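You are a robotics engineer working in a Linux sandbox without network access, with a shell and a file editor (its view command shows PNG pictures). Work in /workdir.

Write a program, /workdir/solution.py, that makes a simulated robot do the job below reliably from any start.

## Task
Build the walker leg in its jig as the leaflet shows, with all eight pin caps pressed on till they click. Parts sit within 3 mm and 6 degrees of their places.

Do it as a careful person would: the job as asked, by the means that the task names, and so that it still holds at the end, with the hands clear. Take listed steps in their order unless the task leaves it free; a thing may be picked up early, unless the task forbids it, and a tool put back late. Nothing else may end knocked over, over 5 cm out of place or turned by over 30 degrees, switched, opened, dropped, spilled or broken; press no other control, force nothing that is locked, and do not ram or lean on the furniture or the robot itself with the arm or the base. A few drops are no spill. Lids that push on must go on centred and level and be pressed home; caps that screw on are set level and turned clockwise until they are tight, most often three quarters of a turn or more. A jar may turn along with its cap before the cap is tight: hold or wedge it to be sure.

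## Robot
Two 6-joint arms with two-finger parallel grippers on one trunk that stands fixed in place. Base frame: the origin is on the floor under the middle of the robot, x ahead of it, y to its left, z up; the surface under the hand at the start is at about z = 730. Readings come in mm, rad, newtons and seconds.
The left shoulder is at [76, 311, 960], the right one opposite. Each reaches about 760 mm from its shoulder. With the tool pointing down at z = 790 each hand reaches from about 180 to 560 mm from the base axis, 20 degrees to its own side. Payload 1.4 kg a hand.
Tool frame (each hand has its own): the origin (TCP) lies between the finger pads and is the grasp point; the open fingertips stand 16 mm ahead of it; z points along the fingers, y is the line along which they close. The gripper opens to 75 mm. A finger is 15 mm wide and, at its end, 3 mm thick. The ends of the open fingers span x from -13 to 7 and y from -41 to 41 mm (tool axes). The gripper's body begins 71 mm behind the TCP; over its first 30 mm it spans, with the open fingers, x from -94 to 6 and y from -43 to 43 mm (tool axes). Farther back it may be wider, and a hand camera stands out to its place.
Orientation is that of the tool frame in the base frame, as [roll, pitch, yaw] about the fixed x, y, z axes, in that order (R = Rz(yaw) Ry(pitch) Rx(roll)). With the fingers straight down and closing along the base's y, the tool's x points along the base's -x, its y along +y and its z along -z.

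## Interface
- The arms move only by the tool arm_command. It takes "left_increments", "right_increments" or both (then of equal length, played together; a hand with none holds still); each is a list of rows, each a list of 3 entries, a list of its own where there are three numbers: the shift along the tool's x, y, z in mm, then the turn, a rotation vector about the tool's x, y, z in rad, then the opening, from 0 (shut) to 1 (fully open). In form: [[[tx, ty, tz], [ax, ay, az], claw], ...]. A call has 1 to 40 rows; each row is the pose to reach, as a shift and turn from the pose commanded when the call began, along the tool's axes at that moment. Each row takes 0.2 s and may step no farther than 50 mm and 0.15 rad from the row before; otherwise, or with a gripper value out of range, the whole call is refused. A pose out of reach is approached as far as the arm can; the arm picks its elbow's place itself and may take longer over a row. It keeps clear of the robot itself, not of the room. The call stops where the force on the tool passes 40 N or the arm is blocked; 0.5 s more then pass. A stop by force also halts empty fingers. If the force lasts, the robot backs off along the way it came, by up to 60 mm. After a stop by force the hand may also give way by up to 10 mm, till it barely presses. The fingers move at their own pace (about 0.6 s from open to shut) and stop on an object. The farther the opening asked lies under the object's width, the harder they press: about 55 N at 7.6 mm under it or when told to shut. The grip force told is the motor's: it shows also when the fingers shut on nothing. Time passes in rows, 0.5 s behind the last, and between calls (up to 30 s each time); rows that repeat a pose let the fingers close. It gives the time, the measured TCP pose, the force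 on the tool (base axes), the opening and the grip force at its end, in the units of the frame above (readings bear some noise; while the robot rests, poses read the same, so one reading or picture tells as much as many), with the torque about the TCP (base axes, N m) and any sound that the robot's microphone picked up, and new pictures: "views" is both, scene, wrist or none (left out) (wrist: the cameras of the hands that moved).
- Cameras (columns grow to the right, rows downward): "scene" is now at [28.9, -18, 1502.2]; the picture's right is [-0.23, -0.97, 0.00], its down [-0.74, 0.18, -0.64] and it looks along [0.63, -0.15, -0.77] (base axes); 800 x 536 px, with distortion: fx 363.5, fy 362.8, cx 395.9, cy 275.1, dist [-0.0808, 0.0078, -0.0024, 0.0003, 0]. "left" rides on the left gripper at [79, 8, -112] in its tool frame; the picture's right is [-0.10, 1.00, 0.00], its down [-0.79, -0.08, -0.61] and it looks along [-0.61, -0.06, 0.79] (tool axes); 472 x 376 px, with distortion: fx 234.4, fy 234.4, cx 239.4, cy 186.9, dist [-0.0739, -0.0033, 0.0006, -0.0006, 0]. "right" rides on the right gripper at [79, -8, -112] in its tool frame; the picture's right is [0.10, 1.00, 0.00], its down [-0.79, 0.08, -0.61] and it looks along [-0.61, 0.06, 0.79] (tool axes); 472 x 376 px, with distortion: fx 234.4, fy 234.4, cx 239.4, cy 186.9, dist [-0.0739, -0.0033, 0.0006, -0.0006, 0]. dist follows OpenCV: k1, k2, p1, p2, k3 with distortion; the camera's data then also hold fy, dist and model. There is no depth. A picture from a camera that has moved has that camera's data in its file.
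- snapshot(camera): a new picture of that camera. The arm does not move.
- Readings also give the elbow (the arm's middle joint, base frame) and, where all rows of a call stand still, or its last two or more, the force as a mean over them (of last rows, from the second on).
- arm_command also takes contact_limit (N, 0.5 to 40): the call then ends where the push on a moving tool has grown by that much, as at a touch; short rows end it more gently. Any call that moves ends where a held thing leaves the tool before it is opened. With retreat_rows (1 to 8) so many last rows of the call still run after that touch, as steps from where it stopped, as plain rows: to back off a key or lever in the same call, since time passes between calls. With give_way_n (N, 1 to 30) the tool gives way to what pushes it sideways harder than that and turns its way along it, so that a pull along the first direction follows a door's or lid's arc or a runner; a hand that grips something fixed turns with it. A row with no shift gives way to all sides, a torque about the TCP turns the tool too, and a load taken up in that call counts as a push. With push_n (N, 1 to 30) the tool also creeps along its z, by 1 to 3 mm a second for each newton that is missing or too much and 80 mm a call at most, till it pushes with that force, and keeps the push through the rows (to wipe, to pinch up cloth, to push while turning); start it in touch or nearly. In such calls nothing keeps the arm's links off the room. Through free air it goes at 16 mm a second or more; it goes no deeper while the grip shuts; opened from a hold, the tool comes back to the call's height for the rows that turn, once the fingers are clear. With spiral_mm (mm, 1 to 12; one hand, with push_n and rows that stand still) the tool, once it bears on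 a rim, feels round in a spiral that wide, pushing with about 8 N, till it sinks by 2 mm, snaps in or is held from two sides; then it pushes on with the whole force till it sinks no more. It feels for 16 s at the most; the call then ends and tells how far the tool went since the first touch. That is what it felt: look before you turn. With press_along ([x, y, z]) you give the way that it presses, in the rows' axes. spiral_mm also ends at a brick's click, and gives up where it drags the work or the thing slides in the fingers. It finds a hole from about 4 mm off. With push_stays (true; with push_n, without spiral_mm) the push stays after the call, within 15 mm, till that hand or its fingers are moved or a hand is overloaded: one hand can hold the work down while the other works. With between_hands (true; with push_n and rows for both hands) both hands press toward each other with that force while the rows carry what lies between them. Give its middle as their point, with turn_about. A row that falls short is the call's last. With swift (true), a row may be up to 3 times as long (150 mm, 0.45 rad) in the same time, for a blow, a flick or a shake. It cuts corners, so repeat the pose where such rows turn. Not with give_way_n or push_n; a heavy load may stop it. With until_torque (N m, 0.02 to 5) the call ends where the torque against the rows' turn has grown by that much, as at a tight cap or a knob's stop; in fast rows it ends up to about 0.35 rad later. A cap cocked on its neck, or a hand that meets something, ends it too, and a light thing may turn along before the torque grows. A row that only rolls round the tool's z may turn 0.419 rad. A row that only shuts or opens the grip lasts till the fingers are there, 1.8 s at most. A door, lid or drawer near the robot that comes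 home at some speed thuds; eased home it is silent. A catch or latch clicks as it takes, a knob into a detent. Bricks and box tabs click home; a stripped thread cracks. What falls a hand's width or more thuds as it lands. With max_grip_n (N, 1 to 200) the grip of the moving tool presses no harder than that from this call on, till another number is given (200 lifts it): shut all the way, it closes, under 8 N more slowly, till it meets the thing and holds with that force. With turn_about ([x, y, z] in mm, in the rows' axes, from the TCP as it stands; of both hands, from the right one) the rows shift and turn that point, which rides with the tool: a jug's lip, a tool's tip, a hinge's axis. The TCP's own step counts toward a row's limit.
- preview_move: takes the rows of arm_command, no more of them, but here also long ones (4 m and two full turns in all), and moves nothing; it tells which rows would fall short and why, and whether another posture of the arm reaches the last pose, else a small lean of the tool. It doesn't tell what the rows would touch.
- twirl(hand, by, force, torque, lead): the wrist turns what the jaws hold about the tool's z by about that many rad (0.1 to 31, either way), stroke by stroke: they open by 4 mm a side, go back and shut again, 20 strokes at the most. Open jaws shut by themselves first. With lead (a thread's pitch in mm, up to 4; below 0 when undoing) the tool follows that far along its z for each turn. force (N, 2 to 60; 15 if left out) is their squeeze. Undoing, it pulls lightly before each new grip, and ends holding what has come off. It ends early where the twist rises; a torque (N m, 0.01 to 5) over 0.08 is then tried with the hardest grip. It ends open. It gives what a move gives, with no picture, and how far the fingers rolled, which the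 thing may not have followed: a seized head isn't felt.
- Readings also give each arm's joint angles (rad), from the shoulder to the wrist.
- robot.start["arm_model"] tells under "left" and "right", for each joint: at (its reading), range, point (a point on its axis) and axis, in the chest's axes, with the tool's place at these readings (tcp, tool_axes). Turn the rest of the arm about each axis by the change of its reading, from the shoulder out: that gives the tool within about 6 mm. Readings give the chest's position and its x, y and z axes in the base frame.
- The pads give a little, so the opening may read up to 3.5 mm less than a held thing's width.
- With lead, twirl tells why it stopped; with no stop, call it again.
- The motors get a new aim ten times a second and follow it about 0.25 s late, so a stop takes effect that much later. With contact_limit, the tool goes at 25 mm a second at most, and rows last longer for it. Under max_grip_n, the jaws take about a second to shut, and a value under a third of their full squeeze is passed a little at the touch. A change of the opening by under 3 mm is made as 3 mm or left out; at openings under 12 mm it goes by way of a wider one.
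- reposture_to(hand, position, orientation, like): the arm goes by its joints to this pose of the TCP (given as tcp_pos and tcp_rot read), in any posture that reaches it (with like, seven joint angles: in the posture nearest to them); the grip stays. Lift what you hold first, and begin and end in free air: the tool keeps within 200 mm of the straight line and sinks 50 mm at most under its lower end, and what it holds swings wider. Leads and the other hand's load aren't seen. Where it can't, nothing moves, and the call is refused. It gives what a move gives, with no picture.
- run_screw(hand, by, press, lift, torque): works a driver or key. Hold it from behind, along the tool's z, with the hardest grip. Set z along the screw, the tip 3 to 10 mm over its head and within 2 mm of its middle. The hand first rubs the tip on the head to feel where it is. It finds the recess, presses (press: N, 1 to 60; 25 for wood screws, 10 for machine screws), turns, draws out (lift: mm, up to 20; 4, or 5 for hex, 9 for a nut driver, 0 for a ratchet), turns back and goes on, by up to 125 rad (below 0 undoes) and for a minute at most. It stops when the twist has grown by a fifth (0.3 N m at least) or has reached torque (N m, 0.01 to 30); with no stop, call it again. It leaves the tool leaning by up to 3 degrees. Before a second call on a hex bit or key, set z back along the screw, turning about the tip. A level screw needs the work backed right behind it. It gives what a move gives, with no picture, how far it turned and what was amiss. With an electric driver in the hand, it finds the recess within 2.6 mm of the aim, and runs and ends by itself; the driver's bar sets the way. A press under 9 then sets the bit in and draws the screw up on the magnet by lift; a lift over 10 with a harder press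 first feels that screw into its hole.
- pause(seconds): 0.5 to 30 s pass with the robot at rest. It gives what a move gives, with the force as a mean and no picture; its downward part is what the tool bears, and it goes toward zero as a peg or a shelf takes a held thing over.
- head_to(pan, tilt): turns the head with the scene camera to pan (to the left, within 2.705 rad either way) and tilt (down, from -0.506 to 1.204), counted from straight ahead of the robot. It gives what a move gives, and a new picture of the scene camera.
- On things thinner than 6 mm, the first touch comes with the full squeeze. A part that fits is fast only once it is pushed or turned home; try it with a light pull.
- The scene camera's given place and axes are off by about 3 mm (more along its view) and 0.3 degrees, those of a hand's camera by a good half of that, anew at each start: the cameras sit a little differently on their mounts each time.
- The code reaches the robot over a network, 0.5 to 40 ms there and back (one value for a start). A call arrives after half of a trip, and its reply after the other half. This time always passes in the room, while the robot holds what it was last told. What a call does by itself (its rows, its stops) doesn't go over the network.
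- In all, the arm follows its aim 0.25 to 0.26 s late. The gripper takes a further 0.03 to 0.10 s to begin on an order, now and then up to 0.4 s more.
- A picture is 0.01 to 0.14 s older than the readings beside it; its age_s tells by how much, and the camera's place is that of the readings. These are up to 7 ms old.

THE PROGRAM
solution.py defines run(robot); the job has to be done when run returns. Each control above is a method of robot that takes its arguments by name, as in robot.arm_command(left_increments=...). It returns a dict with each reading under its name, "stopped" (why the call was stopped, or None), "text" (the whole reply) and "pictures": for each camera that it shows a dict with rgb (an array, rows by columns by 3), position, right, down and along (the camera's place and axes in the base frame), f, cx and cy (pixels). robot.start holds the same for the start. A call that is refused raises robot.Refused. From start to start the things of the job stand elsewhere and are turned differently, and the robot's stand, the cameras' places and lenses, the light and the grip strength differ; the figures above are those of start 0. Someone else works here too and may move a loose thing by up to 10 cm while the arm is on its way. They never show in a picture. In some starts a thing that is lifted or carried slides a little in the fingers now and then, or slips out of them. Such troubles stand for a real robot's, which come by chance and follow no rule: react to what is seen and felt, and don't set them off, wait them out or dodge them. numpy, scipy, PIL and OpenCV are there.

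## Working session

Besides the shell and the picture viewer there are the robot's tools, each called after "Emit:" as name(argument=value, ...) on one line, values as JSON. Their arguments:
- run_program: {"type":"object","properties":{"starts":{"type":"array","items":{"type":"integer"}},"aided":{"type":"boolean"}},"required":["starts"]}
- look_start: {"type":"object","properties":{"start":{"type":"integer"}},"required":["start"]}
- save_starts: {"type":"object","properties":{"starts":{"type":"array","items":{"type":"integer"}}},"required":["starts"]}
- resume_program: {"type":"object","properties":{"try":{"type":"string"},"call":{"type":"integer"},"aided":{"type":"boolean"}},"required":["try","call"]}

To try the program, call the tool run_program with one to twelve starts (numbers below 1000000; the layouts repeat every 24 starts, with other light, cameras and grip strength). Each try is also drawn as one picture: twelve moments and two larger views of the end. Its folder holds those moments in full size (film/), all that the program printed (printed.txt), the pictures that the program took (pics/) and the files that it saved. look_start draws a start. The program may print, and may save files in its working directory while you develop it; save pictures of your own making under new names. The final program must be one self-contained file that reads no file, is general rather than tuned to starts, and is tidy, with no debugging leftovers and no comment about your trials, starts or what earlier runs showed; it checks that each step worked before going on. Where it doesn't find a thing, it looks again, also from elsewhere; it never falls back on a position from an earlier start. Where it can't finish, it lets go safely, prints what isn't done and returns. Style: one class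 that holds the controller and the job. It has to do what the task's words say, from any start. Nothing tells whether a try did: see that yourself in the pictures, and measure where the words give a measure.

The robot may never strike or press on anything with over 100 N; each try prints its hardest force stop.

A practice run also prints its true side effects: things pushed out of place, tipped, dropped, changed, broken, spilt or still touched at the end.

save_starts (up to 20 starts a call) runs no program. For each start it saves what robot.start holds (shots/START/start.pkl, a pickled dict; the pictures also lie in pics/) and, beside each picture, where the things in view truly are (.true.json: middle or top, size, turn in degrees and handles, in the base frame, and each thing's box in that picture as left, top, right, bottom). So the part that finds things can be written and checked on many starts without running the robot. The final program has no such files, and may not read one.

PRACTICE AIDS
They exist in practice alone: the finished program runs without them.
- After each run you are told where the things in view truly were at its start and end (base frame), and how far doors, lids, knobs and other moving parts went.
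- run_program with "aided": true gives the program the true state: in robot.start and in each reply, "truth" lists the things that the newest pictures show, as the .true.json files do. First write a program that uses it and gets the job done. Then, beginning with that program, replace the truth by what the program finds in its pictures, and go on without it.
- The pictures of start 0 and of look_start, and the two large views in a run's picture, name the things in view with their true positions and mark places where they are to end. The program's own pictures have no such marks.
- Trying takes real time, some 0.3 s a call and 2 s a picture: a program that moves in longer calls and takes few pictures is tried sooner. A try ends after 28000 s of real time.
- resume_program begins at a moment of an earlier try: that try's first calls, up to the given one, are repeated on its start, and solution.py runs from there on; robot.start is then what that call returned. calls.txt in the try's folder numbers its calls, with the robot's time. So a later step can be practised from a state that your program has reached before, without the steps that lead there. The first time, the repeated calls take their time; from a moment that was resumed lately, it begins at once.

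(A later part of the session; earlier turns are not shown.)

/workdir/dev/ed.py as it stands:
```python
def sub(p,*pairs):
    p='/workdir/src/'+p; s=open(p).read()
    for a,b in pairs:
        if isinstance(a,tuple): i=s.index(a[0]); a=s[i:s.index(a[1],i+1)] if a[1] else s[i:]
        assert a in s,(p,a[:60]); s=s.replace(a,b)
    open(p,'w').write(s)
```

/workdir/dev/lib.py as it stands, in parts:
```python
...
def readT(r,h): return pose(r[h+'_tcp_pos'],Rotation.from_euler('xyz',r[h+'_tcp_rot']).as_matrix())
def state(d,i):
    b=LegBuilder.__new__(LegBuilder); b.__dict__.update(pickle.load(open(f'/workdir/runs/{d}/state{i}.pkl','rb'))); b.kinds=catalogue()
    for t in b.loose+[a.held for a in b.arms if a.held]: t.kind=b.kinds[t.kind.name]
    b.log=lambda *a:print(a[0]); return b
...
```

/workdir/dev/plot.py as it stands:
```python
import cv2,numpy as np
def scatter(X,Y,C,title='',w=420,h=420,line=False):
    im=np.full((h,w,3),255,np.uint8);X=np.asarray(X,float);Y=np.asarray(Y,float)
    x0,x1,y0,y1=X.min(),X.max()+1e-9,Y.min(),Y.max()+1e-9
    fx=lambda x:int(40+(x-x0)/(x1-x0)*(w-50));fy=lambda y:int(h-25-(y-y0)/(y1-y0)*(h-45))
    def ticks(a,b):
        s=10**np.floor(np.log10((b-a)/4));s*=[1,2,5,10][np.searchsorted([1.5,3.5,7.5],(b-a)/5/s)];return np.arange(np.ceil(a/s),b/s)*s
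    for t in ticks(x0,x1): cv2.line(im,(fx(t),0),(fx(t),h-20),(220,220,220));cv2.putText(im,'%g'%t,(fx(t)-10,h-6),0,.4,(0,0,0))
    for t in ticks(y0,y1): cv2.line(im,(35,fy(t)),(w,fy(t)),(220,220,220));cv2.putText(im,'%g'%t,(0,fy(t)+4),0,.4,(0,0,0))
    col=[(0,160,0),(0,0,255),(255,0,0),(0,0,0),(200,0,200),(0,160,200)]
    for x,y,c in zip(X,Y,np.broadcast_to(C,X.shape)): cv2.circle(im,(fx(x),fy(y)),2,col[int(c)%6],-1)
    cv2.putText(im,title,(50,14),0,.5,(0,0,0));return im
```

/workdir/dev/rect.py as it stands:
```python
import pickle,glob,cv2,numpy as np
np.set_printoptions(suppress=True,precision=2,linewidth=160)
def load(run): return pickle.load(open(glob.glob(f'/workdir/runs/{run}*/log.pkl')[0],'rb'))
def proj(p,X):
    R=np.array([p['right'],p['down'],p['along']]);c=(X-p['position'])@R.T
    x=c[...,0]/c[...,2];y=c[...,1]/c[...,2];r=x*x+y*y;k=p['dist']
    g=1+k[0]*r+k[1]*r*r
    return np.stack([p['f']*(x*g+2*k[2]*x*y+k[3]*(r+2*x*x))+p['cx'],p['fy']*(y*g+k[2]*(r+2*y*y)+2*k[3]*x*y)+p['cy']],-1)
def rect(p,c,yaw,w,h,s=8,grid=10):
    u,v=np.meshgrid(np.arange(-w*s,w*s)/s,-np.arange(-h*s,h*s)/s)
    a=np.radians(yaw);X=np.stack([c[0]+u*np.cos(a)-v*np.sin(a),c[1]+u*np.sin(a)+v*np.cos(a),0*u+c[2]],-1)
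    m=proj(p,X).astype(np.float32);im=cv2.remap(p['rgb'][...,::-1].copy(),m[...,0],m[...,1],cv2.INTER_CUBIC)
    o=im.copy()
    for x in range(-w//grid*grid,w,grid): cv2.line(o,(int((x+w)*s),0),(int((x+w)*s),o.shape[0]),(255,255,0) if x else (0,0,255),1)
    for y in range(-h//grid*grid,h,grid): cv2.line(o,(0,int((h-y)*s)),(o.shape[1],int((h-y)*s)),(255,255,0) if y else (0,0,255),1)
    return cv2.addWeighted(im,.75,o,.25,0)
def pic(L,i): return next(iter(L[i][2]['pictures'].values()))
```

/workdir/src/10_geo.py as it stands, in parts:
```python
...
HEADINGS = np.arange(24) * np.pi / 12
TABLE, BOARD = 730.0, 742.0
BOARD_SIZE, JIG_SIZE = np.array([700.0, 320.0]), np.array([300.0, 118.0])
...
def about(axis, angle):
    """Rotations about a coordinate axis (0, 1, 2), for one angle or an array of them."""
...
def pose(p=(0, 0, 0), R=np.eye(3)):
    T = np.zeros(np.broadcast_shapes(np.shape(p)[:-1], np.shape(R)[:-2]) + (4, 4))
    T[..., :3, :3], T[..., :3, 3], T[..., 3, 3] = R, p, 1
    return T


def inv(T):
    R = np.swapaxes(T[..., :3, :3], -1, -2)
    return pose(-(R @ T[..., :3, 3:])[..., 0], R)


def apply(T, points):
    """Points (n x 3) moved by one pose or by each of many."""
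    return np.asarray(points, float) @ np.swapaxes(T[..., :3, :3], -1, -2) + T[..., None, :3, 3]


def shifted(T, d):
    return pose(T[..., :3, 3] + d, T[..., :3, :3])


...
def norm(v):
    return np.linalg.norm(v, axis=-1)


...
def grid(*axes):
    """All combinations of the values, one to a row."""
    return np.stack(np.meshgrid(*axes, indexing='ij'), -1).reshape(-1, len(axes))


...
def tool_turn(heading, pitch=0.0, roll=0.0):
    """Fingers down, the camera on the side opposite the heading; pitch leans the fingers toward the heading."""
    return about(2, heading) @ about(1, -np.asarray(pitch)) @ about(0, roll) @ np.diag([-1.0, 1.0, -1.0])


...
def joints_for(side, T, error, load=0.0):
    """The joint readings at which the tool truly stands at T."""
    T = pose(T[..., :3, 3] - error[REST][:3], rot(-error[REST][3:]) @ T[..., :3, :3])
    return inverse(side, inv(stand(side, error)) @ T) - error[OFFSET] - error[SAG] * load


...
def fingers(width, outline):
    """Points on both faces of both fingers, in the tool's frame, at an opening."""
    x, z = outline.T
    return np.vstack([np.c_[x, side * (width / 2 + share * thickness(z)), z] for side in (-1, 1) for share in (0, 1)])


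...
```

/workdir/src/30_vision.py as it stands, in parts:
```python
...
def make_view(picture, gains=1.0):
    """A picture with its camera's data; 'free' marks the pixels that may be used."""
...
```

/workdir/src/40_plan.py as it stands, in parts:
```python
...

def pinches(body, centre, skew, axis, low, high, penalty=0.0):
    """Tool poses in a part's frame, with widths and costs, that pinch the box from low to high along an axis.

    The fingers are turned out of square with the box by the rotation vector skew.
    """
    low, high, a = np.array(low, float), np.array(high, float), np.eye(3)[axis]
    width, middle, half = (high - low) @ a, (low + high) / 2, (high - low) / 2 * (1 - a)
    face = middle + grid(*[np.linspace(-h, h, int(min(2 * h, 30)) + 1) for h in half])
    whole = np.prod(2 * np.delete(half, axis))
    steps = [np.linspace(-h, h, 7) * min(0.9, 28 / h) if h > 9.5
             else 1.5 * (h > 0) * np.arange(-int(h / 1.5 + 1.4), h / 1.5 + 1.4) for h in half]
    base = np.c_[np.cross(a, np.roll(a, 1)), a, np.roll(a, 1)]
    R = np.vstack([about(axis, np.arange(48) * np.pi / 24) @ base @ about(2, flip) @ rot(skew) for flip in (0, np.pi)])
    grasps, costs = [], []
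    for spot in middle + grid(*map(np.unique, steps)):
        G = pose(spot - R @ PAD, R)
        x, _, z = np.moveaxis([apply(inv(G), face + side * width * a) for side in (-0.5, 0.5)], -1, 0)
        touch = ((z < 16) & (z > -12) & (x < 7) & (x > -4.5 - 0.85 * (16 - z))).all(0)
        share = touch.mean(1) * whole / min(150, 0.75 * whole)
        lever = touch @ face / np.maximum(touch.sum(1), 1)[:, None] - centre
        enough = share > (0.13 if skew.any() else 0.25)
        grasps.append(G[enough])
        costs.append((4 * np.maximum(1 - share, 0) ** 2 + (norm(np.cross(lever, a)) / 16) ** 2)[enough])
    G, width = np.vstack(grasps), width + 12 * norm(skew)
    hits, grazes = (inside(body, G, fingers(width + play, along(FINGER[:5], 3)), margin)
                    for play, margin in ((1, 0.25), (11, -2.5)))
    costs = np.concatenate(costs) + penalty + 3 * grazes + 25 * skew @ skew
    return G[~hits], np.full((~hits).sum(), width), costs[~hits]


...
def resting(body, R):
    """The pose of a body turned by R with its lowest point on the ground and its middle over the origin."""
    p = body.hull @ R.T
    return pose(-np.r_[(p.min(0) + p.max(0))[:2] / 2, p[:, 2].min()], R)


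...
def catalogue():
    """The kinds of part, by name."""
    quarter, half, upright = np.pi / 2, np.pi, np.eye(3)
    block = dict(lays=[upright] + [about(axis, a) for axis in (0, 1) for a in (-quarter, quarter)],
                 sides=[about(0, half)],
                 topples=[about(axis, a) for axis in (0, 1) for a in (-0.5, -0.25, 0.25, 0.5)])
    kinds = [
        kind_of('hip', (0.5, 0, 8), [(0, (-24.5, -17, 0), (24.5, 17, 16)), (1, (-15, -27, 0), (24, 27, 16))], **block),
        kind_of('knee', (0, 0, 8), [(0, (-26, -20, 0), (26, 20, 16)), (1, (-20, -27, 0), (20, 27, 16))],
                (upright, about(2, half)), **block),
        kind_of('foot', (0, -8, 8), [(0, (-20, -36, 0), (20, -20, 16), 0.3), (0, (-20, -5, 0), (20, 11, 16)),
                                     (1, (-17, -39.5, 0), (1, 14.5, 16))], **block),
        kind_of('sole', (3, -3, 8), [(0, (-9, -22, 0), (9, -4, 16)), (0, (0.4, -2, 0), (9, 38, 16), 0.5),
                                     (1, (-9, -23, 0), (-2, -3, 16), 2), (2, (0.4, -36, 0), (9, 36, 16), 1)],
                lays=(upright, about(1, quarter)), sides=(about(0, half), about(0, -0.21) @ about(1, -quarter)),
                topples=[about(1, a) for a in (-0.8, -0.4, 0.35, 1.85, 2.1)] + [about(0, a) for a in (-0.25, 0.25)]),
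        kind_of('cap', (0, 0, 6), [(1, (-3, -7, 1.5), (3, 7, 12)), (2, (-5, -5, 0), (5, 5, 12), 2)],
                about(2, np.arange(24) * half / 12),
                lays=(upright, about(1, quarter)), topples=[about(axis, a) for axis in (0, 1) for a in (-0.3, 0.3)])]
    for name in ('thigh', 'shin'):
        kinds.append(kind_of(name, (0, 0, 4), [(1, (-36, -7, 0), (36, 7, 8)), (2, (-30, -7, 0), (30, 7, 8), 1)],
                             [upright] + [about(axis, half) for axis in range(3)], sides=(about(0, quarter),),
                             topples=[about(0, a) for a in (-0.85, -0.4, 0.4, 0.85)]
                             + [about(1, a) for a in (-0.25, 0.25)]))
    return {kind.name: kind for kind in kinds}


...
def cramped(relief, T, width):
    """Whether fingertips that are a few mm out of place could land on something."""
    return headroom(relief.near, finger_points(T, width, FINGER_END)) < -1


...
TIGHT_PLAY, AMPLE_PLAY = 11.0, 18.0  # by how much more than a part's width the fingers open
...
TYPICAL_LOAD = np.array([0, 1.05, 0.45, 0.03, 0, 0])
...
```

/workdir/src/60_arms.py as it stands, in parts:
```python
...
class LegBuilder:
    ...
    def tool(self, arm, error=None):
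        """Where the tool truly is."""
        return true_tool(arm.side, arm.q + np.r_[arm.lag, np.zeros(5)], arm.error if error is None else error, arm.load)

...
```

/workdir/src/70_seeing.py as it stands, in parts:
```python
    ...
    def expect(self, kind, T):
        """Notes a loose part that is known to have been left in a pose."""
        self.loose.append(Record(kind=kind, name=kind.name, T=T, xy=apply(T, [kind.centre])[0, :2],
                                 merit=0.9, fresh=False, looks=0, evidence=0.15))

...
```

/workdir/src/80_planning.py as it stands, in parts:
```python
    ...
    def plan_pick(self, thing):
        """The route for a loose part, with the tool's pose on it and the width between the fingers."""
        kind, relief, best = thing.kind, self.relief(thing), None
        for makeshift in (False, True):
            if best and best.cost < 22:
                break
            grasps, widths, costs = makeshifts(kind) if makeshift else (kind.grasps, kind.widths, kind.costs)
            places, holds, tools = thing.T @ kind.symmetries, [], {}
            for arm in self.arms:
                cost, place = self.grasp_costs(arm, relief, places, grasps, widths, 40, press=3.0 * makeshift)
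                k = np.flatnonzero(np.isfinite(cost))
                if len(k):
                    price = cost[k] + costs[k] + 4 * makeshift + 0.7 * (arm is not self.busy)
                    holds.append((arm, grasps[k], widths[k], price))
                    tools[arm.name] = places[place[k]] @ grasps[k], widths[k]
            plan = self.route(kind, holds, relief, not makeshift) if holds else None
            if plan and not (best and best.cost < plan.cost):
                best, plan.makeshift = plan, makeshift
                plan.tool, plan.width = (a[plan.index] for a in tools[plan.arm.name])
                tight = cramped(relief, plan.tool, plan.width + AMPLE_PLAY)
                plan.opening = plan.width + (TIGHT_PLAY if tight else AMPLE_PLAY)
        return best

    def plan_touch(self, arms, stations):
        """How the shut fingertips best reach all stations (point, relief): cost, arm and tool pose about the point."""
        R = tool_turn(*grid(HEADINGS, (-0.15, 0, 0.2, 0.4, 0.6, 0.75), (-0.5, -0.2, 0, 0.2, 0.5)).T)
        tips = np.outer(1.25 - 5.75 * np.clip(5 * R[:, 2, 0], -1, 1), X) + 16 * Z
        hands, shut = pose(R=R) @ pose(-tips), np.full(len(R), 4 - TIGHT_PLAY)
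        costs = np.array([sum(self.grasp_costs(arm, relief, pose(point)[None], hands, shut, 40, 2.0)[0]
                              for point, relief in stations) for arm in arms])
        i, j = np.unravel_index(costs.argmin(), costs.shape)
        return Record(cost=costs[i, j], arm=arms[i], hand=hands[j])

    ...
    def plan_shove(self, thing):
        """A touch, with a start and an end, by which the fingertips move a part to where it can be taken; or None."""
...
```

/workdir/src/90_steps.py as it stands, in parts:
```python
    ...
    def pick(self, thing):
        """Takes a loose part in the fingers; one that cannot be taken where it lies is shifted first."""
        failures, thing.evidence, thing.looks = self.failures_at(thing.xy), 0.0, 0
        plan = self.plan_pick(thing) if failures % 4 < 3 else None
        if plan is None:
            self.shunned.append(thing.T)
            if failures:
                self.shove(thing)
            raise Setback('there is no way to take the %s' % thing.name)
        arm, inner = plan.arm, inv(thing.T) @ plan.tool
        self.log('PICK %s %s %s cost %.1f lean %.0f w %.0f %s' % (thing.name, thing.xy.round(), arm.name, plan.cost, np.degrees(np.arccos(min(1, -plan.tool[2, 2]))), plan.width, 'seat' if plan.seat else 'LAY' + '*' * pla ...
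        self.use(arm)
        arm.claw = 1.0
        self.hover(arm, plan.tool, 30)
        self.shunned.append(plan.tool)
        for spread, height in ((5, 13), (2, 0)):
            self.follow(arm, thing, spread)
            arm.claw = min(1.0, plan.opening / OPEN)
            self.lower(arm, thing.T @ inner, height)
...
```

```bash
cd /workdir; cat > dev/pickstat.py <<'E'
import glob,re,pickle,numpy as np,sys
rows=[]
for d in sorted(glob.glob('/workdir/runs/0[2-9]*')):
    if int(d.split('/')[-1][:3])<int(sys.argv[1]): continue
    try: T=open(d+'/dbg.txt').read().split('\n'); L,V=pickle.load(open(d+'/log.pkl','rb'))
    except Exception: continue
    for i,l in enumerate(T):
        m=re.match(r'(\d+) PICK (\w+) \[(.*?)\] (\w+) cost ([\d.]+) lean (\d+) w (\d+) (\S+)',l)
        if not m: continue
        xy=[float(a) for a in m[3].split()]; rf=[];grip=None;out='ok';n=None
        for k in T[i+1:i+9]:
            if 'refind' in k: n=int(k.split()[0]); rf.append([float(a) for a in re.search(r'\[(.*)\|',k)[1].split()])
            if re.match(r'\d+   grip',k): grip=[float(a) for a in re.search(r'\[(.*)\|',k)[1].split()]; sc=float(k.split()[2]); break
            if 'SETBACK' in k: out=k.split('SETBACK')[1][:34]; break
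        if n is None or n not in V: continue
        c=V[n]['T'][:3,3]; el=np.degrees(np.arctan2(c[2]-748,np.hypot(c[0]-xy[0],c[1]-xy[1])))
        rows.append((d.split('/')[-1],int(m[1]),m[2],xy,float(m[5]),int(m[6]),el,rf,grip,out,m[8]))
pickle.dump(rows,open('/tmp/picks.pkl','wb'))
for name in ('cap',):
    R=[r for r in rows if r[2]==name]
    for lo,hi in ((0,20),(20,28),(28,36),(36,48),(48,60),(60,91)):
        S=[r for r in R if lo<=r[6]<hi]; G=np.array([r[8] for r in S if r[8]]).reshape(-1,3); F=np.array([r[7][-1] for r in S]).reshape(-1,3)
        print(name,lo,hi,len(S),'fail',sum('fingers as' in r[9] for r in S),'grip mean',G.mean(0).round(1),'sd',G.std(0).round(1),'max',np.abs(G).max(0) if len(G) else '','last refind rms',np.sqrt((F**2).mean(0)).round(1))
for r in rows:
    if 'fingers as' in r[9] or 'left the' in r[9]: print(r[:6],round(r[6]),r[7],r[9],r[10])
E
python3 dev/pickstat.py 25
```

```text
cap 0 20 16 fail 3 grip mean [-0.8  0.1 -0.5] sd [1.1 0.3 0.6] max [2.7 0.7 1.5] last refind rms [0.8 1.1 0.5]
cap 20 28 9 fail 1 grip mean [-0.6 -0.1 -0.3] sd [1.1 0.3 0.5] max [2.4 0.5 1.2] last refind rms [3.4 1.  0.3]
cap 28 36 25 fail 0 grip mean [-1.1  0.1 -0.4] sd [1.5 0.1 1.2] max [7.4 0.3 4.1] last refind rms [1.7 0.8 0.4]
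cap 36 48 52 fail 0 grip mean [-1.   0.  -0.7] sd [0.7 0.2 1.1] max [2.9 0.8 7.1] last refind rms [0.8 0.8 0.3]
cap 48 60 156 fail 0 grip mean [-0.7  0.  -0.4] sd [0.6 0.2 0.4] max [2.3 0.7 1.4] last refind rms [0.4 0.6 0.2]
cap 60 91 356 fail 0 grip mean [-0.6  0.  -0.3] sd [0.6 0.2 0.4] max [2.2 0.5 4.3] last refind rms [1.2 1.1 0.2]
('025_start55', 134, 'sole', [262.0, -304.0], 19.2, 3) 70 [[-0.7, 1.1, -0.0], [0.8, -0.6, -0.0]]  the sole is not in the fingers as LAY
('025_start55', 152, 'sole', [263.0, -166.0], 5.9, 23) 73 [[-3.5, -2.4, 0.2], [0.4, 0.0, 0.2]]  the sole is not in the fingers as seat
('026_start39', 258, 'sole', [332.0, 121.0], 2.4, 0) 68 [[0.1, -0.6, 1.1], [-0.7, 0.0, 0.3]]  the sole is not in the fingers as seat
('026_start40', 673, 'cap', [339.0, -80.0], 5.7, 52) 24 [[-1.1, 2.4, 0.3], [-0.1, 0.5, 0.1]]  the cap is not in the fingers as  seat
('027_start24', 308, 'sole', [460.0, -167.0], 2.9, 1) 63 [[1.0, 2.0, -0.3], [0.3, -1.9, -0.6]]  the sole is not in the fingers as seat
('034_start74', 555, 'cap', [678.0, -67.0], 10.9, 45) 17 [[-0.8, -0.7, -0.4], [-0.3, -0.1, -0.1]]  the cap is not in the fingers as  seat
('044_start223606', 543, 'cap', [321.0, 81.0], 5.7, 53) 13 [[0.8, 3.9, 0.3], [-0.4, 0.8, -0.1]]  the cap is not in the fingers as  seat
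('044_start223606', 641, 'cap', [281.0, 76.0], 65.2, 53) 11 [[1.3, 2.2, -1.1], [0.2, 0.1, -0.5]]  the cap is not in the fingers as  LAY
```

```bash
cd /workdir; awk '$1>=550 && $1<=600' runs/034_start74/dbg.txt | cut -c1-170; awk '$1>=470 && $1<=680' runs/044_start223606/dbg.txt | cut -c1-170; python3 dev/vw.py 034_start74 558 560 044_start223606 546 548 644 646 sc=4 crop=170,80,310,200 cols=3
```

```text
552 DONE cap 
555 stock cap [676. -64.] jig 0.76 n418 chi5: cap[678. -67.]0.64/0 
555 PICK cap [678. -67.] right cost 10.9 lean 45 w 14 seat 
558   refind 0.73 [-0.8 -0.7 -0.4|0.18 0.00 0.43]
560   refind 0.68 [-0.3 -0.1 -0.1|0.12 0.02 0.03]
561   at 18 [-1.3 -0.5 -0.8|0.16 0.12 0.36]
562 width 0.0 of 14.0 
565 SETBACK the cap is not in the fingers as it should be 
567 stock cap [678. -68.] jig 0.76 n403 chi4: cap[678. -58.]0.65/0 cap[678. -58.]0.65/0 
573 examine 0 up [0.65 0.78 0.78] lying [0.4  0.78 0.45] holes [-0.2  -0.27 -0.14] 
573 PICK cap [678. -58.] right cost 11.9 lean 45 w 14 seat 
576   refind 0.70 [-0.0 -0.8 -0.1|0.13 -0.10 -0.27]
578   refind 0.66 [0.8 0.8 -0.1|-0.01 -0.06 0.03]
579   at 18 [-2.0 -0.7 -0.4|0.16 0.35 0.25]
582   grip 0.68 w 12.5 [0.7 0.1 -0.0|0.00 -0.41 -0.02]
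582 SEAT [-19.  32.] cost 2.8 lean 44 
586   slid? 0.57 -> 0.58 [0.1 -0.0 0.1|-0.00 -0.10 0.00]
586   hover 13 jig 0.68 n1001 chi2 grip 0.57 [-1.5 3.5 13.7|-0.98 0.09 -0.48]
588   slid? 0.52 -> 0.52 [0.2 0.0 0.2|0.01 -0.04 -0.01]
588   hover 5 jig 0.66 n972 chi6 grip 0.52 [-0.3 -0.5 3.2|-0.20 -0.22 -0.21]
590   slid? 0.54 -> 0.55 [-0.4 0.0 -0.4|0.01 0.22 -0.01]
590   pushed way 0 jig 0.66 n944 chi12 grip 0.54 [0.2 -1.1 2.3|0.65 0.39 0.20]
591   press 22 heard snap [0.7 -1.7 -1.6|0.99 0.38 0.26]
594 DONE cap 
596   judge hip 0.86 0.86 n91 jig 0.71 n1602 chi18 like 0.67/1502 [-0.2 -0.1 -0.1|-0.34 0.17 0.23]
596   judge knee 0.80 0.80 n103 jig 0.71 n1602 chi18 like 0.45/2802 [0.4 0.4 -0.6|-0.29 -1.18 -0.25]
596   judge foot 0.95 0.94 n63 jig 0.71 n1602 chi18 like 0.68/3813 [-0.3 -0.2 -0.7|-0.27 0.16 -0.42]
596   judge sole 0.76 0.75 0.66 n12 jig 0.71 n1602 chi18 like 0.00/0 [-0.5 0.1 -0.9|-0.52 -0.74 0.21]
596   judge thigh 0.77 0.76 0.68 n117 jig 0.71 n1602 chi18 like 0.71/921 [0.1 0.5 -0.6|0.12 -0.09 0.48]
596   judge thigh 0.83 0.83 0.47 n102 jig 0.71 n1602 chi18 like 0.82/681 [0.0 -0.0 0.1|-0.09 0.28 0.20]
596   judge shin 0.94 0.90 0.90 n132 jig 0.71 n1602 chi18 like 0.76/2227 [0.1 -0.0 -0.8|0.57 1.39 -0.29]
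596   judge shin 0.89 0.87 0.84 n133 jig 0.71 n1602 chi18 like 0.76/2165 [0.6 -0.4 -2.1|-1.01 -2.98 -0.36]
598   judge sole 0.71 0.70 0.40 n118 jig 0.70 n1454 chi9 like 1.00/405 [-0.4 0.7 -0.6|0.90 -0.08 -0.30]
599 END filled 16 cpu 115 
470   slid? 0.27 -> 0.37 [-1.6 -0.0 1.8|-0.00 0.01 -0.00]
470   hover 13 jig 0.64 n1217 chi1 grip 0.27 [1.3 0.9 14.2|1.17 0.99 -0.22]
472   slid? 0.33 -> 0.41 [-0.8 -0.0 1.1|-0.00 -0.02 -0.00]
472   hover 5 jig 0.63 n1244 chi1 grip 0.33 [1.0 0.9 4.8|0.71 0.26 0.03]
474   slid? 0.29 -> 0.30 [-0.0 -0.0 0.3|-0.00 -0.06 -0.00]
474   pushed way 0 jig 0.63 n1066 chi218 grip 0.29 [-5.9 -1.2 5.8|-1.01 1.46 -0.10]
475 SETBACK the cap did not go in 
476 LAY [ 320. -340.  744.] cost 7.3 
486 stock cap [ 320. -340.] jig 0.48 n27: cap[ 319. -340.]0.73/0 cap[ 319. -340.]0.74/0 
492 examine 0 up [0.74 0.74 0.67] lying [0.33 0.6  0.39] holes [1.2  0.81 0.57] 
492 PICK cap [ 319. -340.] right cost 35.0 lean 52 w 14 LAY 
495   refind 0.67 [-1.5 -1.2 -0.7|-0.03 0.07 0.16]
497   refind 0.62 [0.5 0.4 -0.1|-0.06 0.01 -0.08]
498   at 18 [-0.5 0.1 0.6|-0.03 -0.22 0.11]
501   grip 0.60 w 12.6 [-1.1 0.3 -0.7|0.00 0.13 -0.02]
501 ASIDE [280. 160. 753.] 
512 stock cap [280. 160.] jig 0.74 n679 chi1: cap[267. 161.]0.60/90 
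518 examine 2 up [0.47 0.54 0.53] lying [0.71 0.64 0.68] holes [-0.   -0.    0.05] 
518 PICK cap [267. 161.] left cost 35.9 lean 7 w 14 LAY 
521   refind 0.71 [-0.9 -0.5 0.0|0.03 -0.14 -0.69]
523   refind 0.69 [0.6 0.2 -0.2|0.02 -0.16 -0.26]
524   at 18 [-1.5 1.6 -0.8|0.09 0.23 0.36]
527   grip 0.69 w 12.6 [-0.2 -0.0 -0.3|0.01 -0.05 -0.14]
527 LAY [320.  74. 750.] cost 35.6 
537 stock cap [320.  80.] jig 0.68 n393 chi2: cap[321.  81.]0.74/90 cap[320.  81.]0.71/90 
543 examine 7 up [0.6  0.47 0.46] lying [0.78 0.65 0.7 ] holes [0. 0. 0.] 
543 PICK cap [321.  81.] left cost 5.7 lean 53 w 14 seat 
546   refind 0.84 [0.8 3.9 0.3|-0.10 -0.00 0.71]
548   refind 0.86 [-0.4 0.8 -0.1|-0.21 -0.01 -0.78]
549   at 18 [-1.5 -0.3 -1.5|0.01 0.50 0.27]
550 width 0.0 of 14.0 
553 SETBACK the cap is not in the fingers as it should be 
555 stock cap [321.  86.] jig 0.76 n559 chi6: cap[313.  68.]0.81/0 
561 examine 0 up [0.79 0.84 0.76] lying [0.45 0.57 0.48] holes [1.69 1.83 1.07] 
561 PICK cap [313.  68.] left cost 47.7 lean 52 w 14 LAY 
565   refind 0.75 [2.2 2.3 -0.7|-0.04 0.01 -0.43]
567   refind 0.71 [-0.3 -0.0 -0.8|0.05 -0.02 0.12]
568   at 18 [1.7 -0.6 0.1|0.18 -0.33 -0.04]
571   slid? 0.39 -> 0.39 [-0.4 0.0 -0.3|0.00 0.07 -0.01]
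571   grip 0.39 w 11.8 [-0.3 0.2 -0.2|-0.00 0.29 0.01]
571 ASIDE [260. 160. 753.] 
581 stock cap [260. 160.] jig 0.64 n91 chi1: cap[257. 156.]0.75/179 cap[257. 156.]0.76/0 
587 examine 0 up [0.79 0.81 0.73] lying [0.55 0.49 0.49] holes [1.48 1.75 0.71] 
587 PICK cap [257. 156.] right cost 53.7 lean 53 w 14 LAY 
591   refind 0.61 [2.9 -1.5 -1.0|-0.03 -0.04 -0.13]
593   refind 0.56 [-0.5 -0.4 0.7|0.13 0.11 -0.02]
594   at 18 [0.0 -0.9 -0.0|0.03 -0.22 -0.16]
597   slid? 0.32 -> 0.33 [-1.3 0.0 -1.0|0.01 0.07 -0.01]
597   grip 0.32 w 12.4 [-1.3 0.2 -0.7|0.01 0.14 -0.05]
597 ASIDE [300. 140. 753.] 
600   slid? 0.41 -> 0.41 [-0.1 0.0 -0.1|0.00 0.03 -0.00]
608 stock cap [300. 140.] jig 0.75 n643 chi2: cap[298. 142.]0.78/179 cap[298. 142.]0.79/0 
614 examine 0 up [0.71 0.76 0.84] lying [0.4  0.56 0.47] holes [2.01 0.86 1.61] 
614 PICK cap [298. 142.] left cost 58.6 lean 38 w 14 LAY 
618   refind 0.66 [0.6 0.4 0.2|-0.05 0.04 -0.21]
620   refind 0.69 [0.1 0.3 0.3|0.01 -0.07 -0.01]
621   at 18 [-0.1 0.3 0.4|-0.17 -0.39 -0.22]
624   grip 0.67 w 12.6 [-0.0 -0.1 -0.3|0.01 -0.14 0.04]
624 ASIDE [280.  80. 753.] 
635 stock cap [280.  80.] jig 0.75 n572 chi2: cap[281.  76.]0.77/179 cap[281.  76.]0.78/0 
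641 examine 0 up [0.75 0.76 0.73] lying [0.41 0.47 0.62] holes [1.56 1.69 0.48] 
641 PICK cap [281.  76.] left cost 65.2 lean 53 w 14 LAY 
645   refind 0.76 [1.3 2.2 -1.1|-0.04 -0.03 0.13]
647   refind 0.69 [0.2 0.1 -0.5|-0.03 0.12 -0.01]
648   at 18 [-0.0 -0.5 0.0|0.11 0.14 0.08]
649 width 0.0 of 14.0 
652 SETBACK the cap is not in the fingers as it should be 
654 stock cap [282.  80.] jig 0.73 n623 chi3: cap[268.  56.]0.66/90 
660 examine 6 up [0.53 0.44 0.51] lying [0.66 0.76 0.83] holes [ 0. -0. -0.] 
660 PICK cap [268.  56.] left cost 6.5 lean 53 w 14 seat 
664   refind 0.83 [2.6 4.2 0.0|0.25 -0.07 -1.57]
666   refind 0.88 [-0.7 0.2 -0.6|0.16 -0.05 0.14]
667   at 18 [2.1 2.1 -0.0|0.12 0.04 0.46]
670   grip 0.65 w 12.2 [-0.4 0.1 -0.3|0.00 0.20 0.02]
670 SEAT [97.  6.] cost 3.2 lean 37 
675   hover 13 jig 0.71 n1122 chi23 grip 0.63 [-1.7 -0.3 13.6|0.84 -0.63 -0.81]
677   hover 5 jig 0.70 n1053 chi17 grip 0.63 [-0.5 -0.2 4.0|0.49 0.16 -0.38]
679   pushed way 0 jig 0.69 n1078 chi244 grip 0.67 [-2.7 -0.0 3.3|-1.12 0.93 -0.20]
680   press 22 heard snap [0.2 0.9 0.2|-0.44 0.22 0.05]
```

View /tmp/m.png

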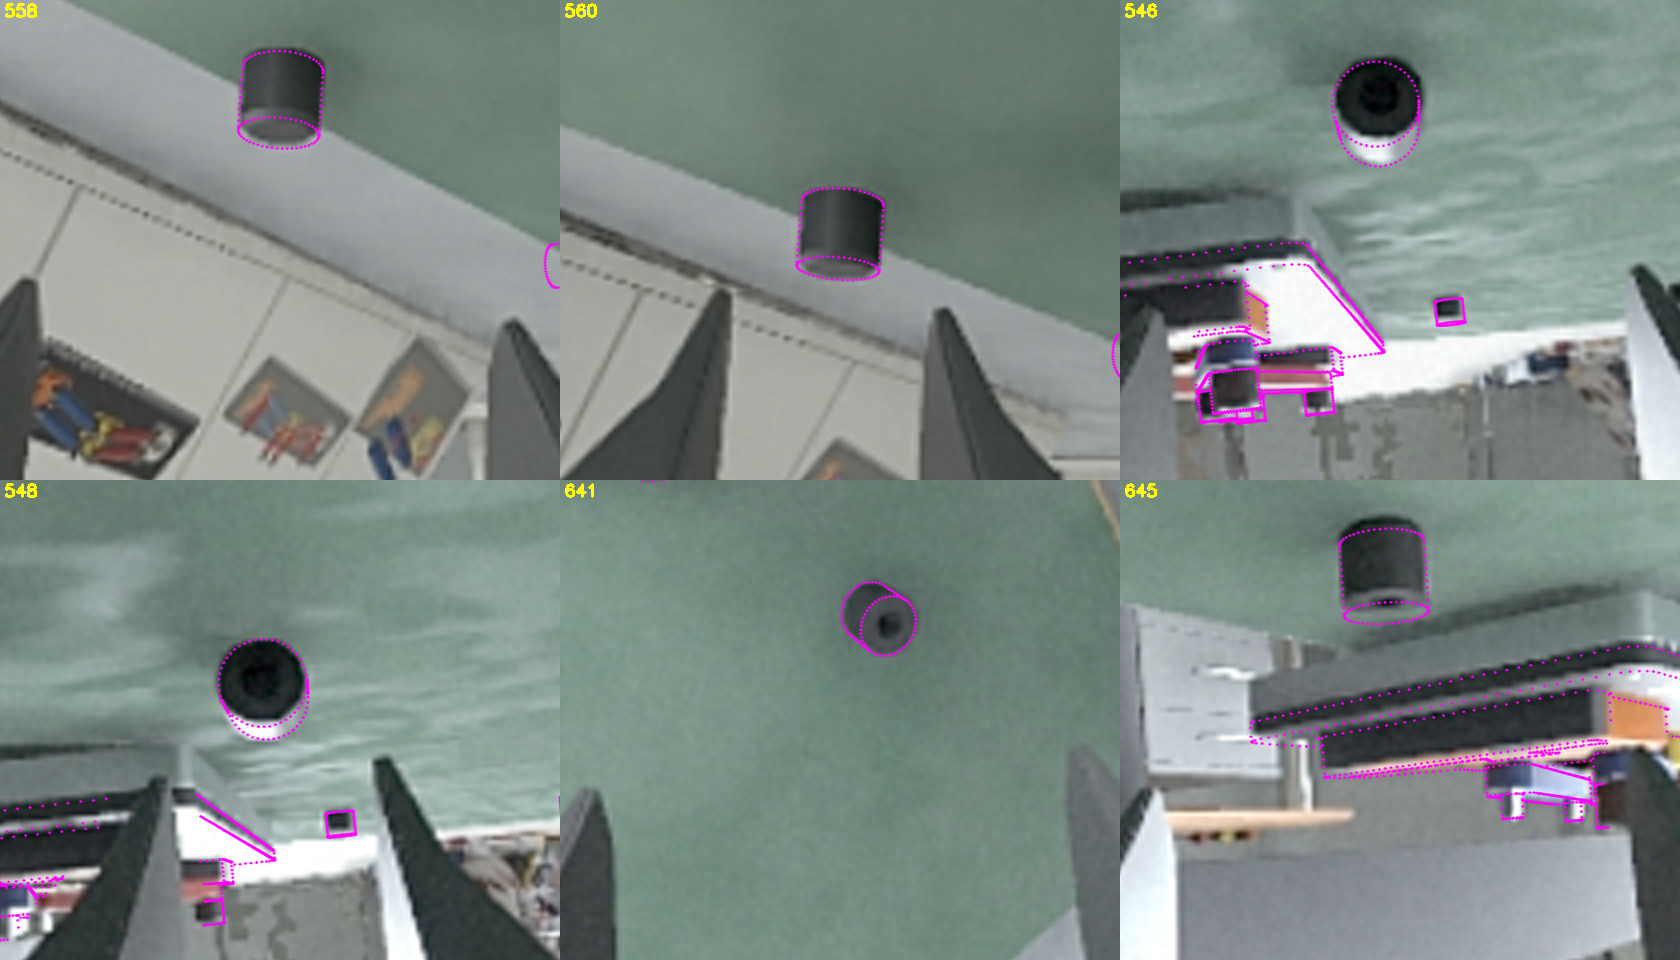

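```bash
cd /workdir; (time python3 dev/replay.py 043_start98 515) 2>&1 | grep real; cat > /tmp/t2.py <<'E'
exec(open('/workdir/dev/lib.py').read())
b=state('043_start98',515); b.log=lambda *a:None
print(b.board[:3,3].round(), np.degrees(np.arctan2(b.board[1,0],b.board[0,0])).round(1), BOARD_SIZE, [(t.name,t.xy.round()) for t in b.loose])
kind=b.kinds['cap']; edge=b.board[0,3]+BOARD_SIZE[1]/2
for att,R in (('up',np.eye(3)),('down',about(0,np.pi)),('lyx',about(1,np.pi/2)),('lyy',about(0,np.pi/2))):
  for dx in (9,15,25,40):
    s=''
    for y in (-200,-70,0,100):
        T=shifted(resting(kind.body,R),(edge+dx,y,TABLE)); b.loose=[]; b.expect(kind,T); t=b.loose[0]
        t0=time.time(); p=b.plan_pick(t)
        if p: s+=' | pick %4.0f%s lean %2.0f'%(p.cost,'*' if p.makeshift else ' ',np.degrees(np.arccos(-p.tool[2,2])))
        else:
            p=b.plan_shove(t); s+=' | shove %s'%((p.end-p.start).round(),) if p else ' | -----------------'
    print(att,dx,s,flush=True)
E
timeout 550 python3 /tmp/t2.py
```

```text
real	1m29.621s
[536. -46. 742.] 89.8 [700. 320.] [('cap', array([678., -75.])), ('cap', array([373.,  96.])), ('cap', array([701.,  83.]))]
up 9  | pick   10  lean 45 | shove [   0. -190.    0.] | ----------------- | pick   13  lean 45
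up 15  | pick    7  lean 45 | shove [   0. -190.    0.] | ----------------- | pick   10  lean 45
up 25  | pick    9  lean 45 | ----------------- | ----------------- | pick   13  lean 45
up 40  | pick   24* lean 49 | ----------------- | ----------------- | pick   28* lean 49
down 9  | shove [ 14. -50.   6.] | shove [  14. -190.    6.] | ----------------- | shove [14. 50.  6.]
down 15  | shove [  0. -60.   0.] | shove [   0. -190.    6.] | ----------------- | shove [ 0. 60.  0.]
down 25  | shove [-14. -50.   6.] | ----------------- | ----------------- | shove [ 0. 60.  0.]
down 40  | shove [-17. -60.   0.] | ----------------- | ----------------- | shove [-14.  50.   6.]
lyx 9  | pick   34* lean 46 | shove [   0. -190.    0.] | ----------------- | pick   36  lean 45
lyx 15  | pick   30  lean 45 | shove [   0. -190.    0.] | ----------------- | pick   36* lean 47
Still running in the background as job /tmp/bash_jobs.1000/c9d64c21c88f (pid 14924).
```

```bash
cd /workdir; kill -- -$(cat /tmp/bash_jobs.1000/c9d64c21c88f/pid); cat > /tmp/t3.py <<'E'
exec(open('/workdir/dev/lib.py').read())
for d,i,j in (('034_start74',560,561),('034_start74',578,579),('043_start98',521,522),('044_start223606',548,549),('044_start223606',647,648),('044_start223606',666,667),('044_start223606',497,498),('044_start223606',567,568),('044_start223606',593,594)):
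    L,V=pickle.load(open(f'/workdir/runs/{d}/log.pkl','rb')); v=V[i]; h=list(L[i][2]['pictures'])[0]
    caps=[T for k,T in v['bodies'] if k=='cap' and T[2,3]<770]; c=min(caps,key=lambda T:norm(T[:3,3]-v['T'][:3,3]-130*v['T'][:3,2]))
    mount=inv(readT(L[0][2],h))@make_view(dict(L[0][2]['pictures'][h],rgb=np.zeros((376,472,3),np.uint8))).T
    tool=v['T']@inv(mount)@inv(readT(L[i-1][2],h))@readT(L[j][2],h)
    ctr=apply(c,[(0,0,6)])[0]
    print(d,i,h,'tool z',tool[:3,2].round(2),'y',tool[:3,1].round(2),'cap centre in tool',apply(inv(tool),[ctr])[0].round(1),'axis',(tool[:3,:3].T@c[:3,2]).round(2),'corner over bottom',(apply(tool,[(7,0,16)])[0]-ctr+[0,0,6]).round(1),'w',L[j+1][2][h+'_gripper_width'])
E
python3 /tmp/t3.py
```

```text
034_start74 560 right tool z [ 0.52  0.48 -0.7 ] y [-0.67  0.74  0.01] cap centre in tool [-1.7 -2.3 22.9] axis [-0.71  0.01 -0.7 ] corner over bottom [-9.7 -5.7  4.7] w 0.0
034_start74 578 right tool z [ 0.61  0.36 -0.7 ] y [-0.51  0.86  0.01] cap centre in tool [ 3.4 -2.7 16.1] axis [-0.71  0.01 -0.71] corner over bottom [-3.7  1.   3.6] w 12.5
043_start98 521 right tool z [ 0.52  0.47 -0.71] y [-0.66  0.75  0.  ] cap centre in tool [ 5.6 -3.2 14.4] axis [-0.7   0.   -0.71] corner over bottom [-2.   2.5  3.9] w 12.4
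044_start223606 548 left tool z [ 0.02 -0.8  -0.6 ] y [ 1.    0.04 -0.01] cap centre in tool [ 1.2  2.4 18.1] axis [ 0.61 -0.01 -0.8 ] corner over bottom [-2.6  5.1  2.7] w 0.0
044_start223606 647 left tool z [-0.4  -0.69 -0.6 ] y [ 0.87 -0.5  -0.  ] cap centre in tool [ 4.1 -0.7 18.3] axis [0.8 0.  0.6] corner over bottom [2.4 2.7 5. ] w 0.0
044_start223606 666 left tool z [-0.23 -0.76 -0.61] y [ 0.96 -0.29 -0.  ] cap centre in tool [ 4.4 -0.1 18.5] axis [ 0.61  0.01 -0.79] corner over bottom [1.2 3.4 5.4] w 12.2
044_start223606 497 right tool z [ 0.39  0.69 -0.61] y [-0.87  0.49 -0.01] cap centre in tool [ 7.5  0.6 16.1] axis [0.79 0.01 0.61] corner over bottom [ 0.7 -0.   6.5] w 12.6
044_start223606 567 left tool z [-0.4  -0.69 -0.61] y [ 0.86 -0.5   0.  ] cap centre in tool [ 3.7 -1.4 17.8] axis [ 0.79 -0.    0.61] corner over bottom [2.9 2.2 4.4] w 11.8
044_start223606 593 right tool z [-0.56  0.56 -0.61] y [-0.71 -0.71 -0.01] cap centre in tool [ 7.1 -0.2 16.8] axis [0.79 0.01 0.61] corner over bottom [ 0.2 -0.6  6.5] w 12.4
```

```bash
cd /workdir; cat > /tmp/t3.py <<'E'
exec(open('/workdir/dev/lib.py').read())
b=state('043_start98',515); b.log=lambda *a:None
kind=b.kinds['cap']
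for xy in ((677,-73),(678,-67),(678,-58),(674,-68),(670,-60),(685,-60),(660,-40),(660,0),(680,-20),(640,0)):
    b.loose=[]; b.expect(kind,pose((*xy,BOARD))); t=b.loose[0]; p=b.plan_pick(t)
    if not p: print(xy,None); continue
    tool=p.tool; ctr=np.r_[xy,BOARD+6]
    print(xy,p.arm.name,'cost %.1f'%p.cost,p.makeshift,'tool z',tool[:3,2].round(2),'x',tool[:3,0].round(2),'centre in tool',apply(inv(tool),[ctr])[0].round(1),'corner',(apply(tool,[(7,0,16)])[0]-ctr+[0,0,6]).round(1),'q2 %.2f'%joints_for(p.arm.side,tool,p.arm.error,TYPICAL_LOAD)[2])
E
python3 /tmp/t3.py
```

```text
(677, -73) right cost 7.9 False tool z [ 0.61  0.35 -0.71] x [-0.61 -0.35 -0.71] centre in tool [ 3.7 -0.  15.8] corner [-1.9 -1.1  3.5] q2 0.71
(678, -67) right cost 8.7 False tool z [ 0.61  0.35 -0.71] x [-0.61 -0.35 -0.71] centre in tool [ 2.6  0.  16.8] corner [-3.2 -1.9  3.5] q2 0.69
(678, -58) right cost 11.5 False tool z [ 0.61  0.35 -0.71] x [-0.61 -0.35 -0.71] centre in tool [ 5.8  0.  13.7] corner [0.7 0.4 3.5] q2 0.52
(674, -68) right cost 8.9 False tool z [ 0.61  0.35 -0.71] x [-0.61 -0.35 -0.71] centre in tool [ 7.9  0.  13.7] corner [2.  1.1 5. ] q2 0.65
(670, -60) right cost 10.9 False tool z [ 0.5   0.5  -0.71] x [-0.5  -0.5  -0.71] centre in tool [ 1.5  0.  17.9] corner [-3.7 -3.7  3.5] q2 0.60
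(685, -60) right cost 12.3 False tool z [ 0.61  0.35 -0.71] x [-0.61 -0.35 -0.71] centre in tool [ 0.5  0.  16.8] corner [-4.5 -2.6  2. ] q2 0.52
(660, -40) right cost 8.8 False tool z [ 0.5   0.5  -0.71] x [-0.5  -0.5  -0.71] centre in tool [ 4.7  0.  14.7] corner [-0.5 -0.5  3.5] q2 0.59
(660, 0) left cost 7.3 False tool z [ 0.5  -0.5  -0.71] x [-0.5   0.5  -0.71] centre in tool [ 1.5  0.  15.8] corner [-2.6  2.6  2. ] q2 0.73
(680, -20) left cost 19.0 True tool z [ 0.52 -0.62 -0.59] x [-0.18  0.6  -0.78] centre in tool [ 5.3 -1.4 16.2] corner [0.7 1.8 5.1] q2 0.74
(640, 0) left cost 5.6 False tool z [ 0.5  -0.5  -0.71] x [-0.5   0.5  -0.71] centre in tool [ 5.8  0.  13.7] corner [ 0.6 -0.6  3.5] q2 0.92
```

```bash
cd /workdir; cp -r src src_old_ctx11; cat > /tmp/e.py <<'E'
exec(open('/workdir/dev/ed.py').read())
sub('40_plan.py',
('''def pinches(body, centre, skew, axis, low, high, penalty=0.0):''','''def pinches(body, centre, skew, axis, low, high, penalty=0.0, risk=4.0):'''),
('''    The fingers are turned out of square with the box by the rotation vector skew.
''','''    The fingers are turned out of square with the box by the rotation vector skew; risk is the cost of a scant hold.
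'''),
('''costs.append((4 * np.maximum(1 - share, 0) ** 2''','''costs.append((risk * np.maximum(1 - share, 0) ** 2'''),
('''[(1, (-3, -7, 1.5), (3, 7, 12)), (2,''','''[(1, (-3, -7, 1.5), (3, 7, 12), 0, 20), (2,'''))
sub('80_planning.py',
('''"""The route for a loose part, with the tool's pose on it and the width between the fingers."""''','''"""The route for a loose part, with the like pose it is taken to have, the grasp and the fingers' width."""'''),
('''places, holds, tools = thing.T @ kind.symmetries, [], {}''','''places, holds, choices = thing.T @ kind.symmetries, [], {}'''),
('''tools[arm.name] = places[place[k]] @ grasps[k], widths[k]''','''choices[arm.name] = places[place[k]], grasps[k], widths[k]'''),
('''                plan.tool, plan.width = (a[plan.index] for a in tools[plan.arm.name])
                tight = cramped(relief, plan.tool, plan.width + AMPLE_PLAY)''','''                plan.T, plan.grasp, plan.width = (a[plan.index] for a in choices[plan.arm.name])
                plan.tool = plan.T @ plan.grasp
                tight = cramped(relief, plan.tool, plan.width + AMPLE_PLAY)'''),
('''R = tool_turn(*grid(HEADINGS, (-0.15, 0, 0.2, 0.4, 0.6, 0.75), (-0.5, -0.2, 0, 0.2, 0.5)).T)''','''R = tool_turn(*grid(HEADINGS, (-0.15, 0, 0.2, 0.4, 0.6, 0.75, 0.85), (-0.85, -0.5, -0.2, 0, 0.2, 0.5, 0.85)).T)'''))
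sub('90_steps.py',
('''        arm, inner = plan.arm, inv(thing.T) @ plan.tool
''','''        arm, inner, thing.T = plan.arm, plan.grasp, plan.T
'''))
E
python3 /tmp/e.py; grep -n "HEADINGS =" src/*; python3 /tmp/t3.py; grep -n "\.T\[2" src/*.py | grep -v "^src/10"
```

```text
src/10_geo.py:17:HEADINGS = np.arange(24) * np.pi / 12
(677, -73) right cost 8.6 False tool z [ 0.61  0.35 -0.71] x [-0.61 -0.35 -0.71] centre in tool [ 2.6 -0.  14.7] corner [-1.9 -1.1  2. ] q2 0.71
(678, -67) right cost 9.4 False tool z [ 0.61  0.35 -0.71] x [-0.61 -0.35 -0.71] centre in tool [ 2.6 -0.  14.7] corner [-1.9 -1.1  2. ] q2 0.66
(678, -58) right cost 11.5 False tool z [ 0.61  0.35 -0.71] x [-0.61 -0.35 -0.71] centre in tool [ 4.7  0.  12.6] corner [0.7 0.4 2. ] q2 0.52
(674, -68) right cost 9.5 False tool z [ 0.61  0.35 -0.71] x [-0.61 -0.35 -0.71] centre in tool [ 5.8  0.  11.5] corner [2.  1.1 2. ] q2 0.65
(670, -60) right cost 12.2 False tool z [ 0.5   0.5  -0.71] x [-0.5  -0.5  -0.71] centre in tool [ 1.5  0.  15.8] corner [-2.6 -2.6  2. ] q2 0.57
(685, -60) right cost 15.2 False tool z [ 0.61  0.35 -0.71] x [-0.61 -0.35 -0.71] centre in tool [ 0.5  0.  16.8] corner [-4.5 -2.6  2. ] q2 0.52
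(660, -40) right cost 8.9 False tool z [ 0.5   0.5  -0.71] x [-0.5  -0.5  -0.71] centre in tool [ 3.7  0.  13.7] corner [-0.5 -0.5  2. ] q2 0.59
(660, 0) left cost 7.5 False tool z [ 0.5  -0.5  -0.71] x [-0.5   0.5  -0.71] centre in tool [ 2.6  0.  14.7] corner [-1.6  1.6  2. ] q2 0.70
(680, -20) left cost 20.9 True tool z [ 0.52 -0.62 -0.59] x [-0.18  0.6  -0.78] centre in tool [ 5.1 -1.  14.1] corner [1.5 0.5 3.6] q2 0.72
(640, 0) left cost 5.7 False tool z [ 0.5  -0.5  -0.71] x [-0.5   0.5  -0.71] centre in tool [ 3.7  0.  13.7] corner [-0.5  0.5  2. ] q2 0.94
src/70_seeing.py:25:        return self.standing() + [(SHAPES['board'], self.board)] * int(thing.T[2, 3] < BOARD - 2.5)
src/70_seeing.py:252:        if cap.T[2, 2] < 0.9:
src/70_seeing.py:284:        self.log('stock %s %s %s: ' % (target.name, target.xy.round(), view.jig) + ' '.join('%s%s%.2f/%d' % (t.name, t.xy.round(), t.merit, np.degrees(np.arccos(min(t.T[2, 2], 1)))) for t in finds if t.merit > 0.3))
src/80_planning.py:149:        ceiling = TABLE if points[:, 2].min() < TABLE + 4 and np.abs(thing.T[2, :3]).max() > 0.99 else BOARD
src/80_planning.py:151:        rest = max((rest[:3, :3] for rest in rests), key=lambda R: R[2] @ thing.T[2, :3])
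src/90_steps.py:333:            if name == 'cap' and ('cap' in self.upset or abs(thing.T[2, 3] - BOARD) > 3):
```

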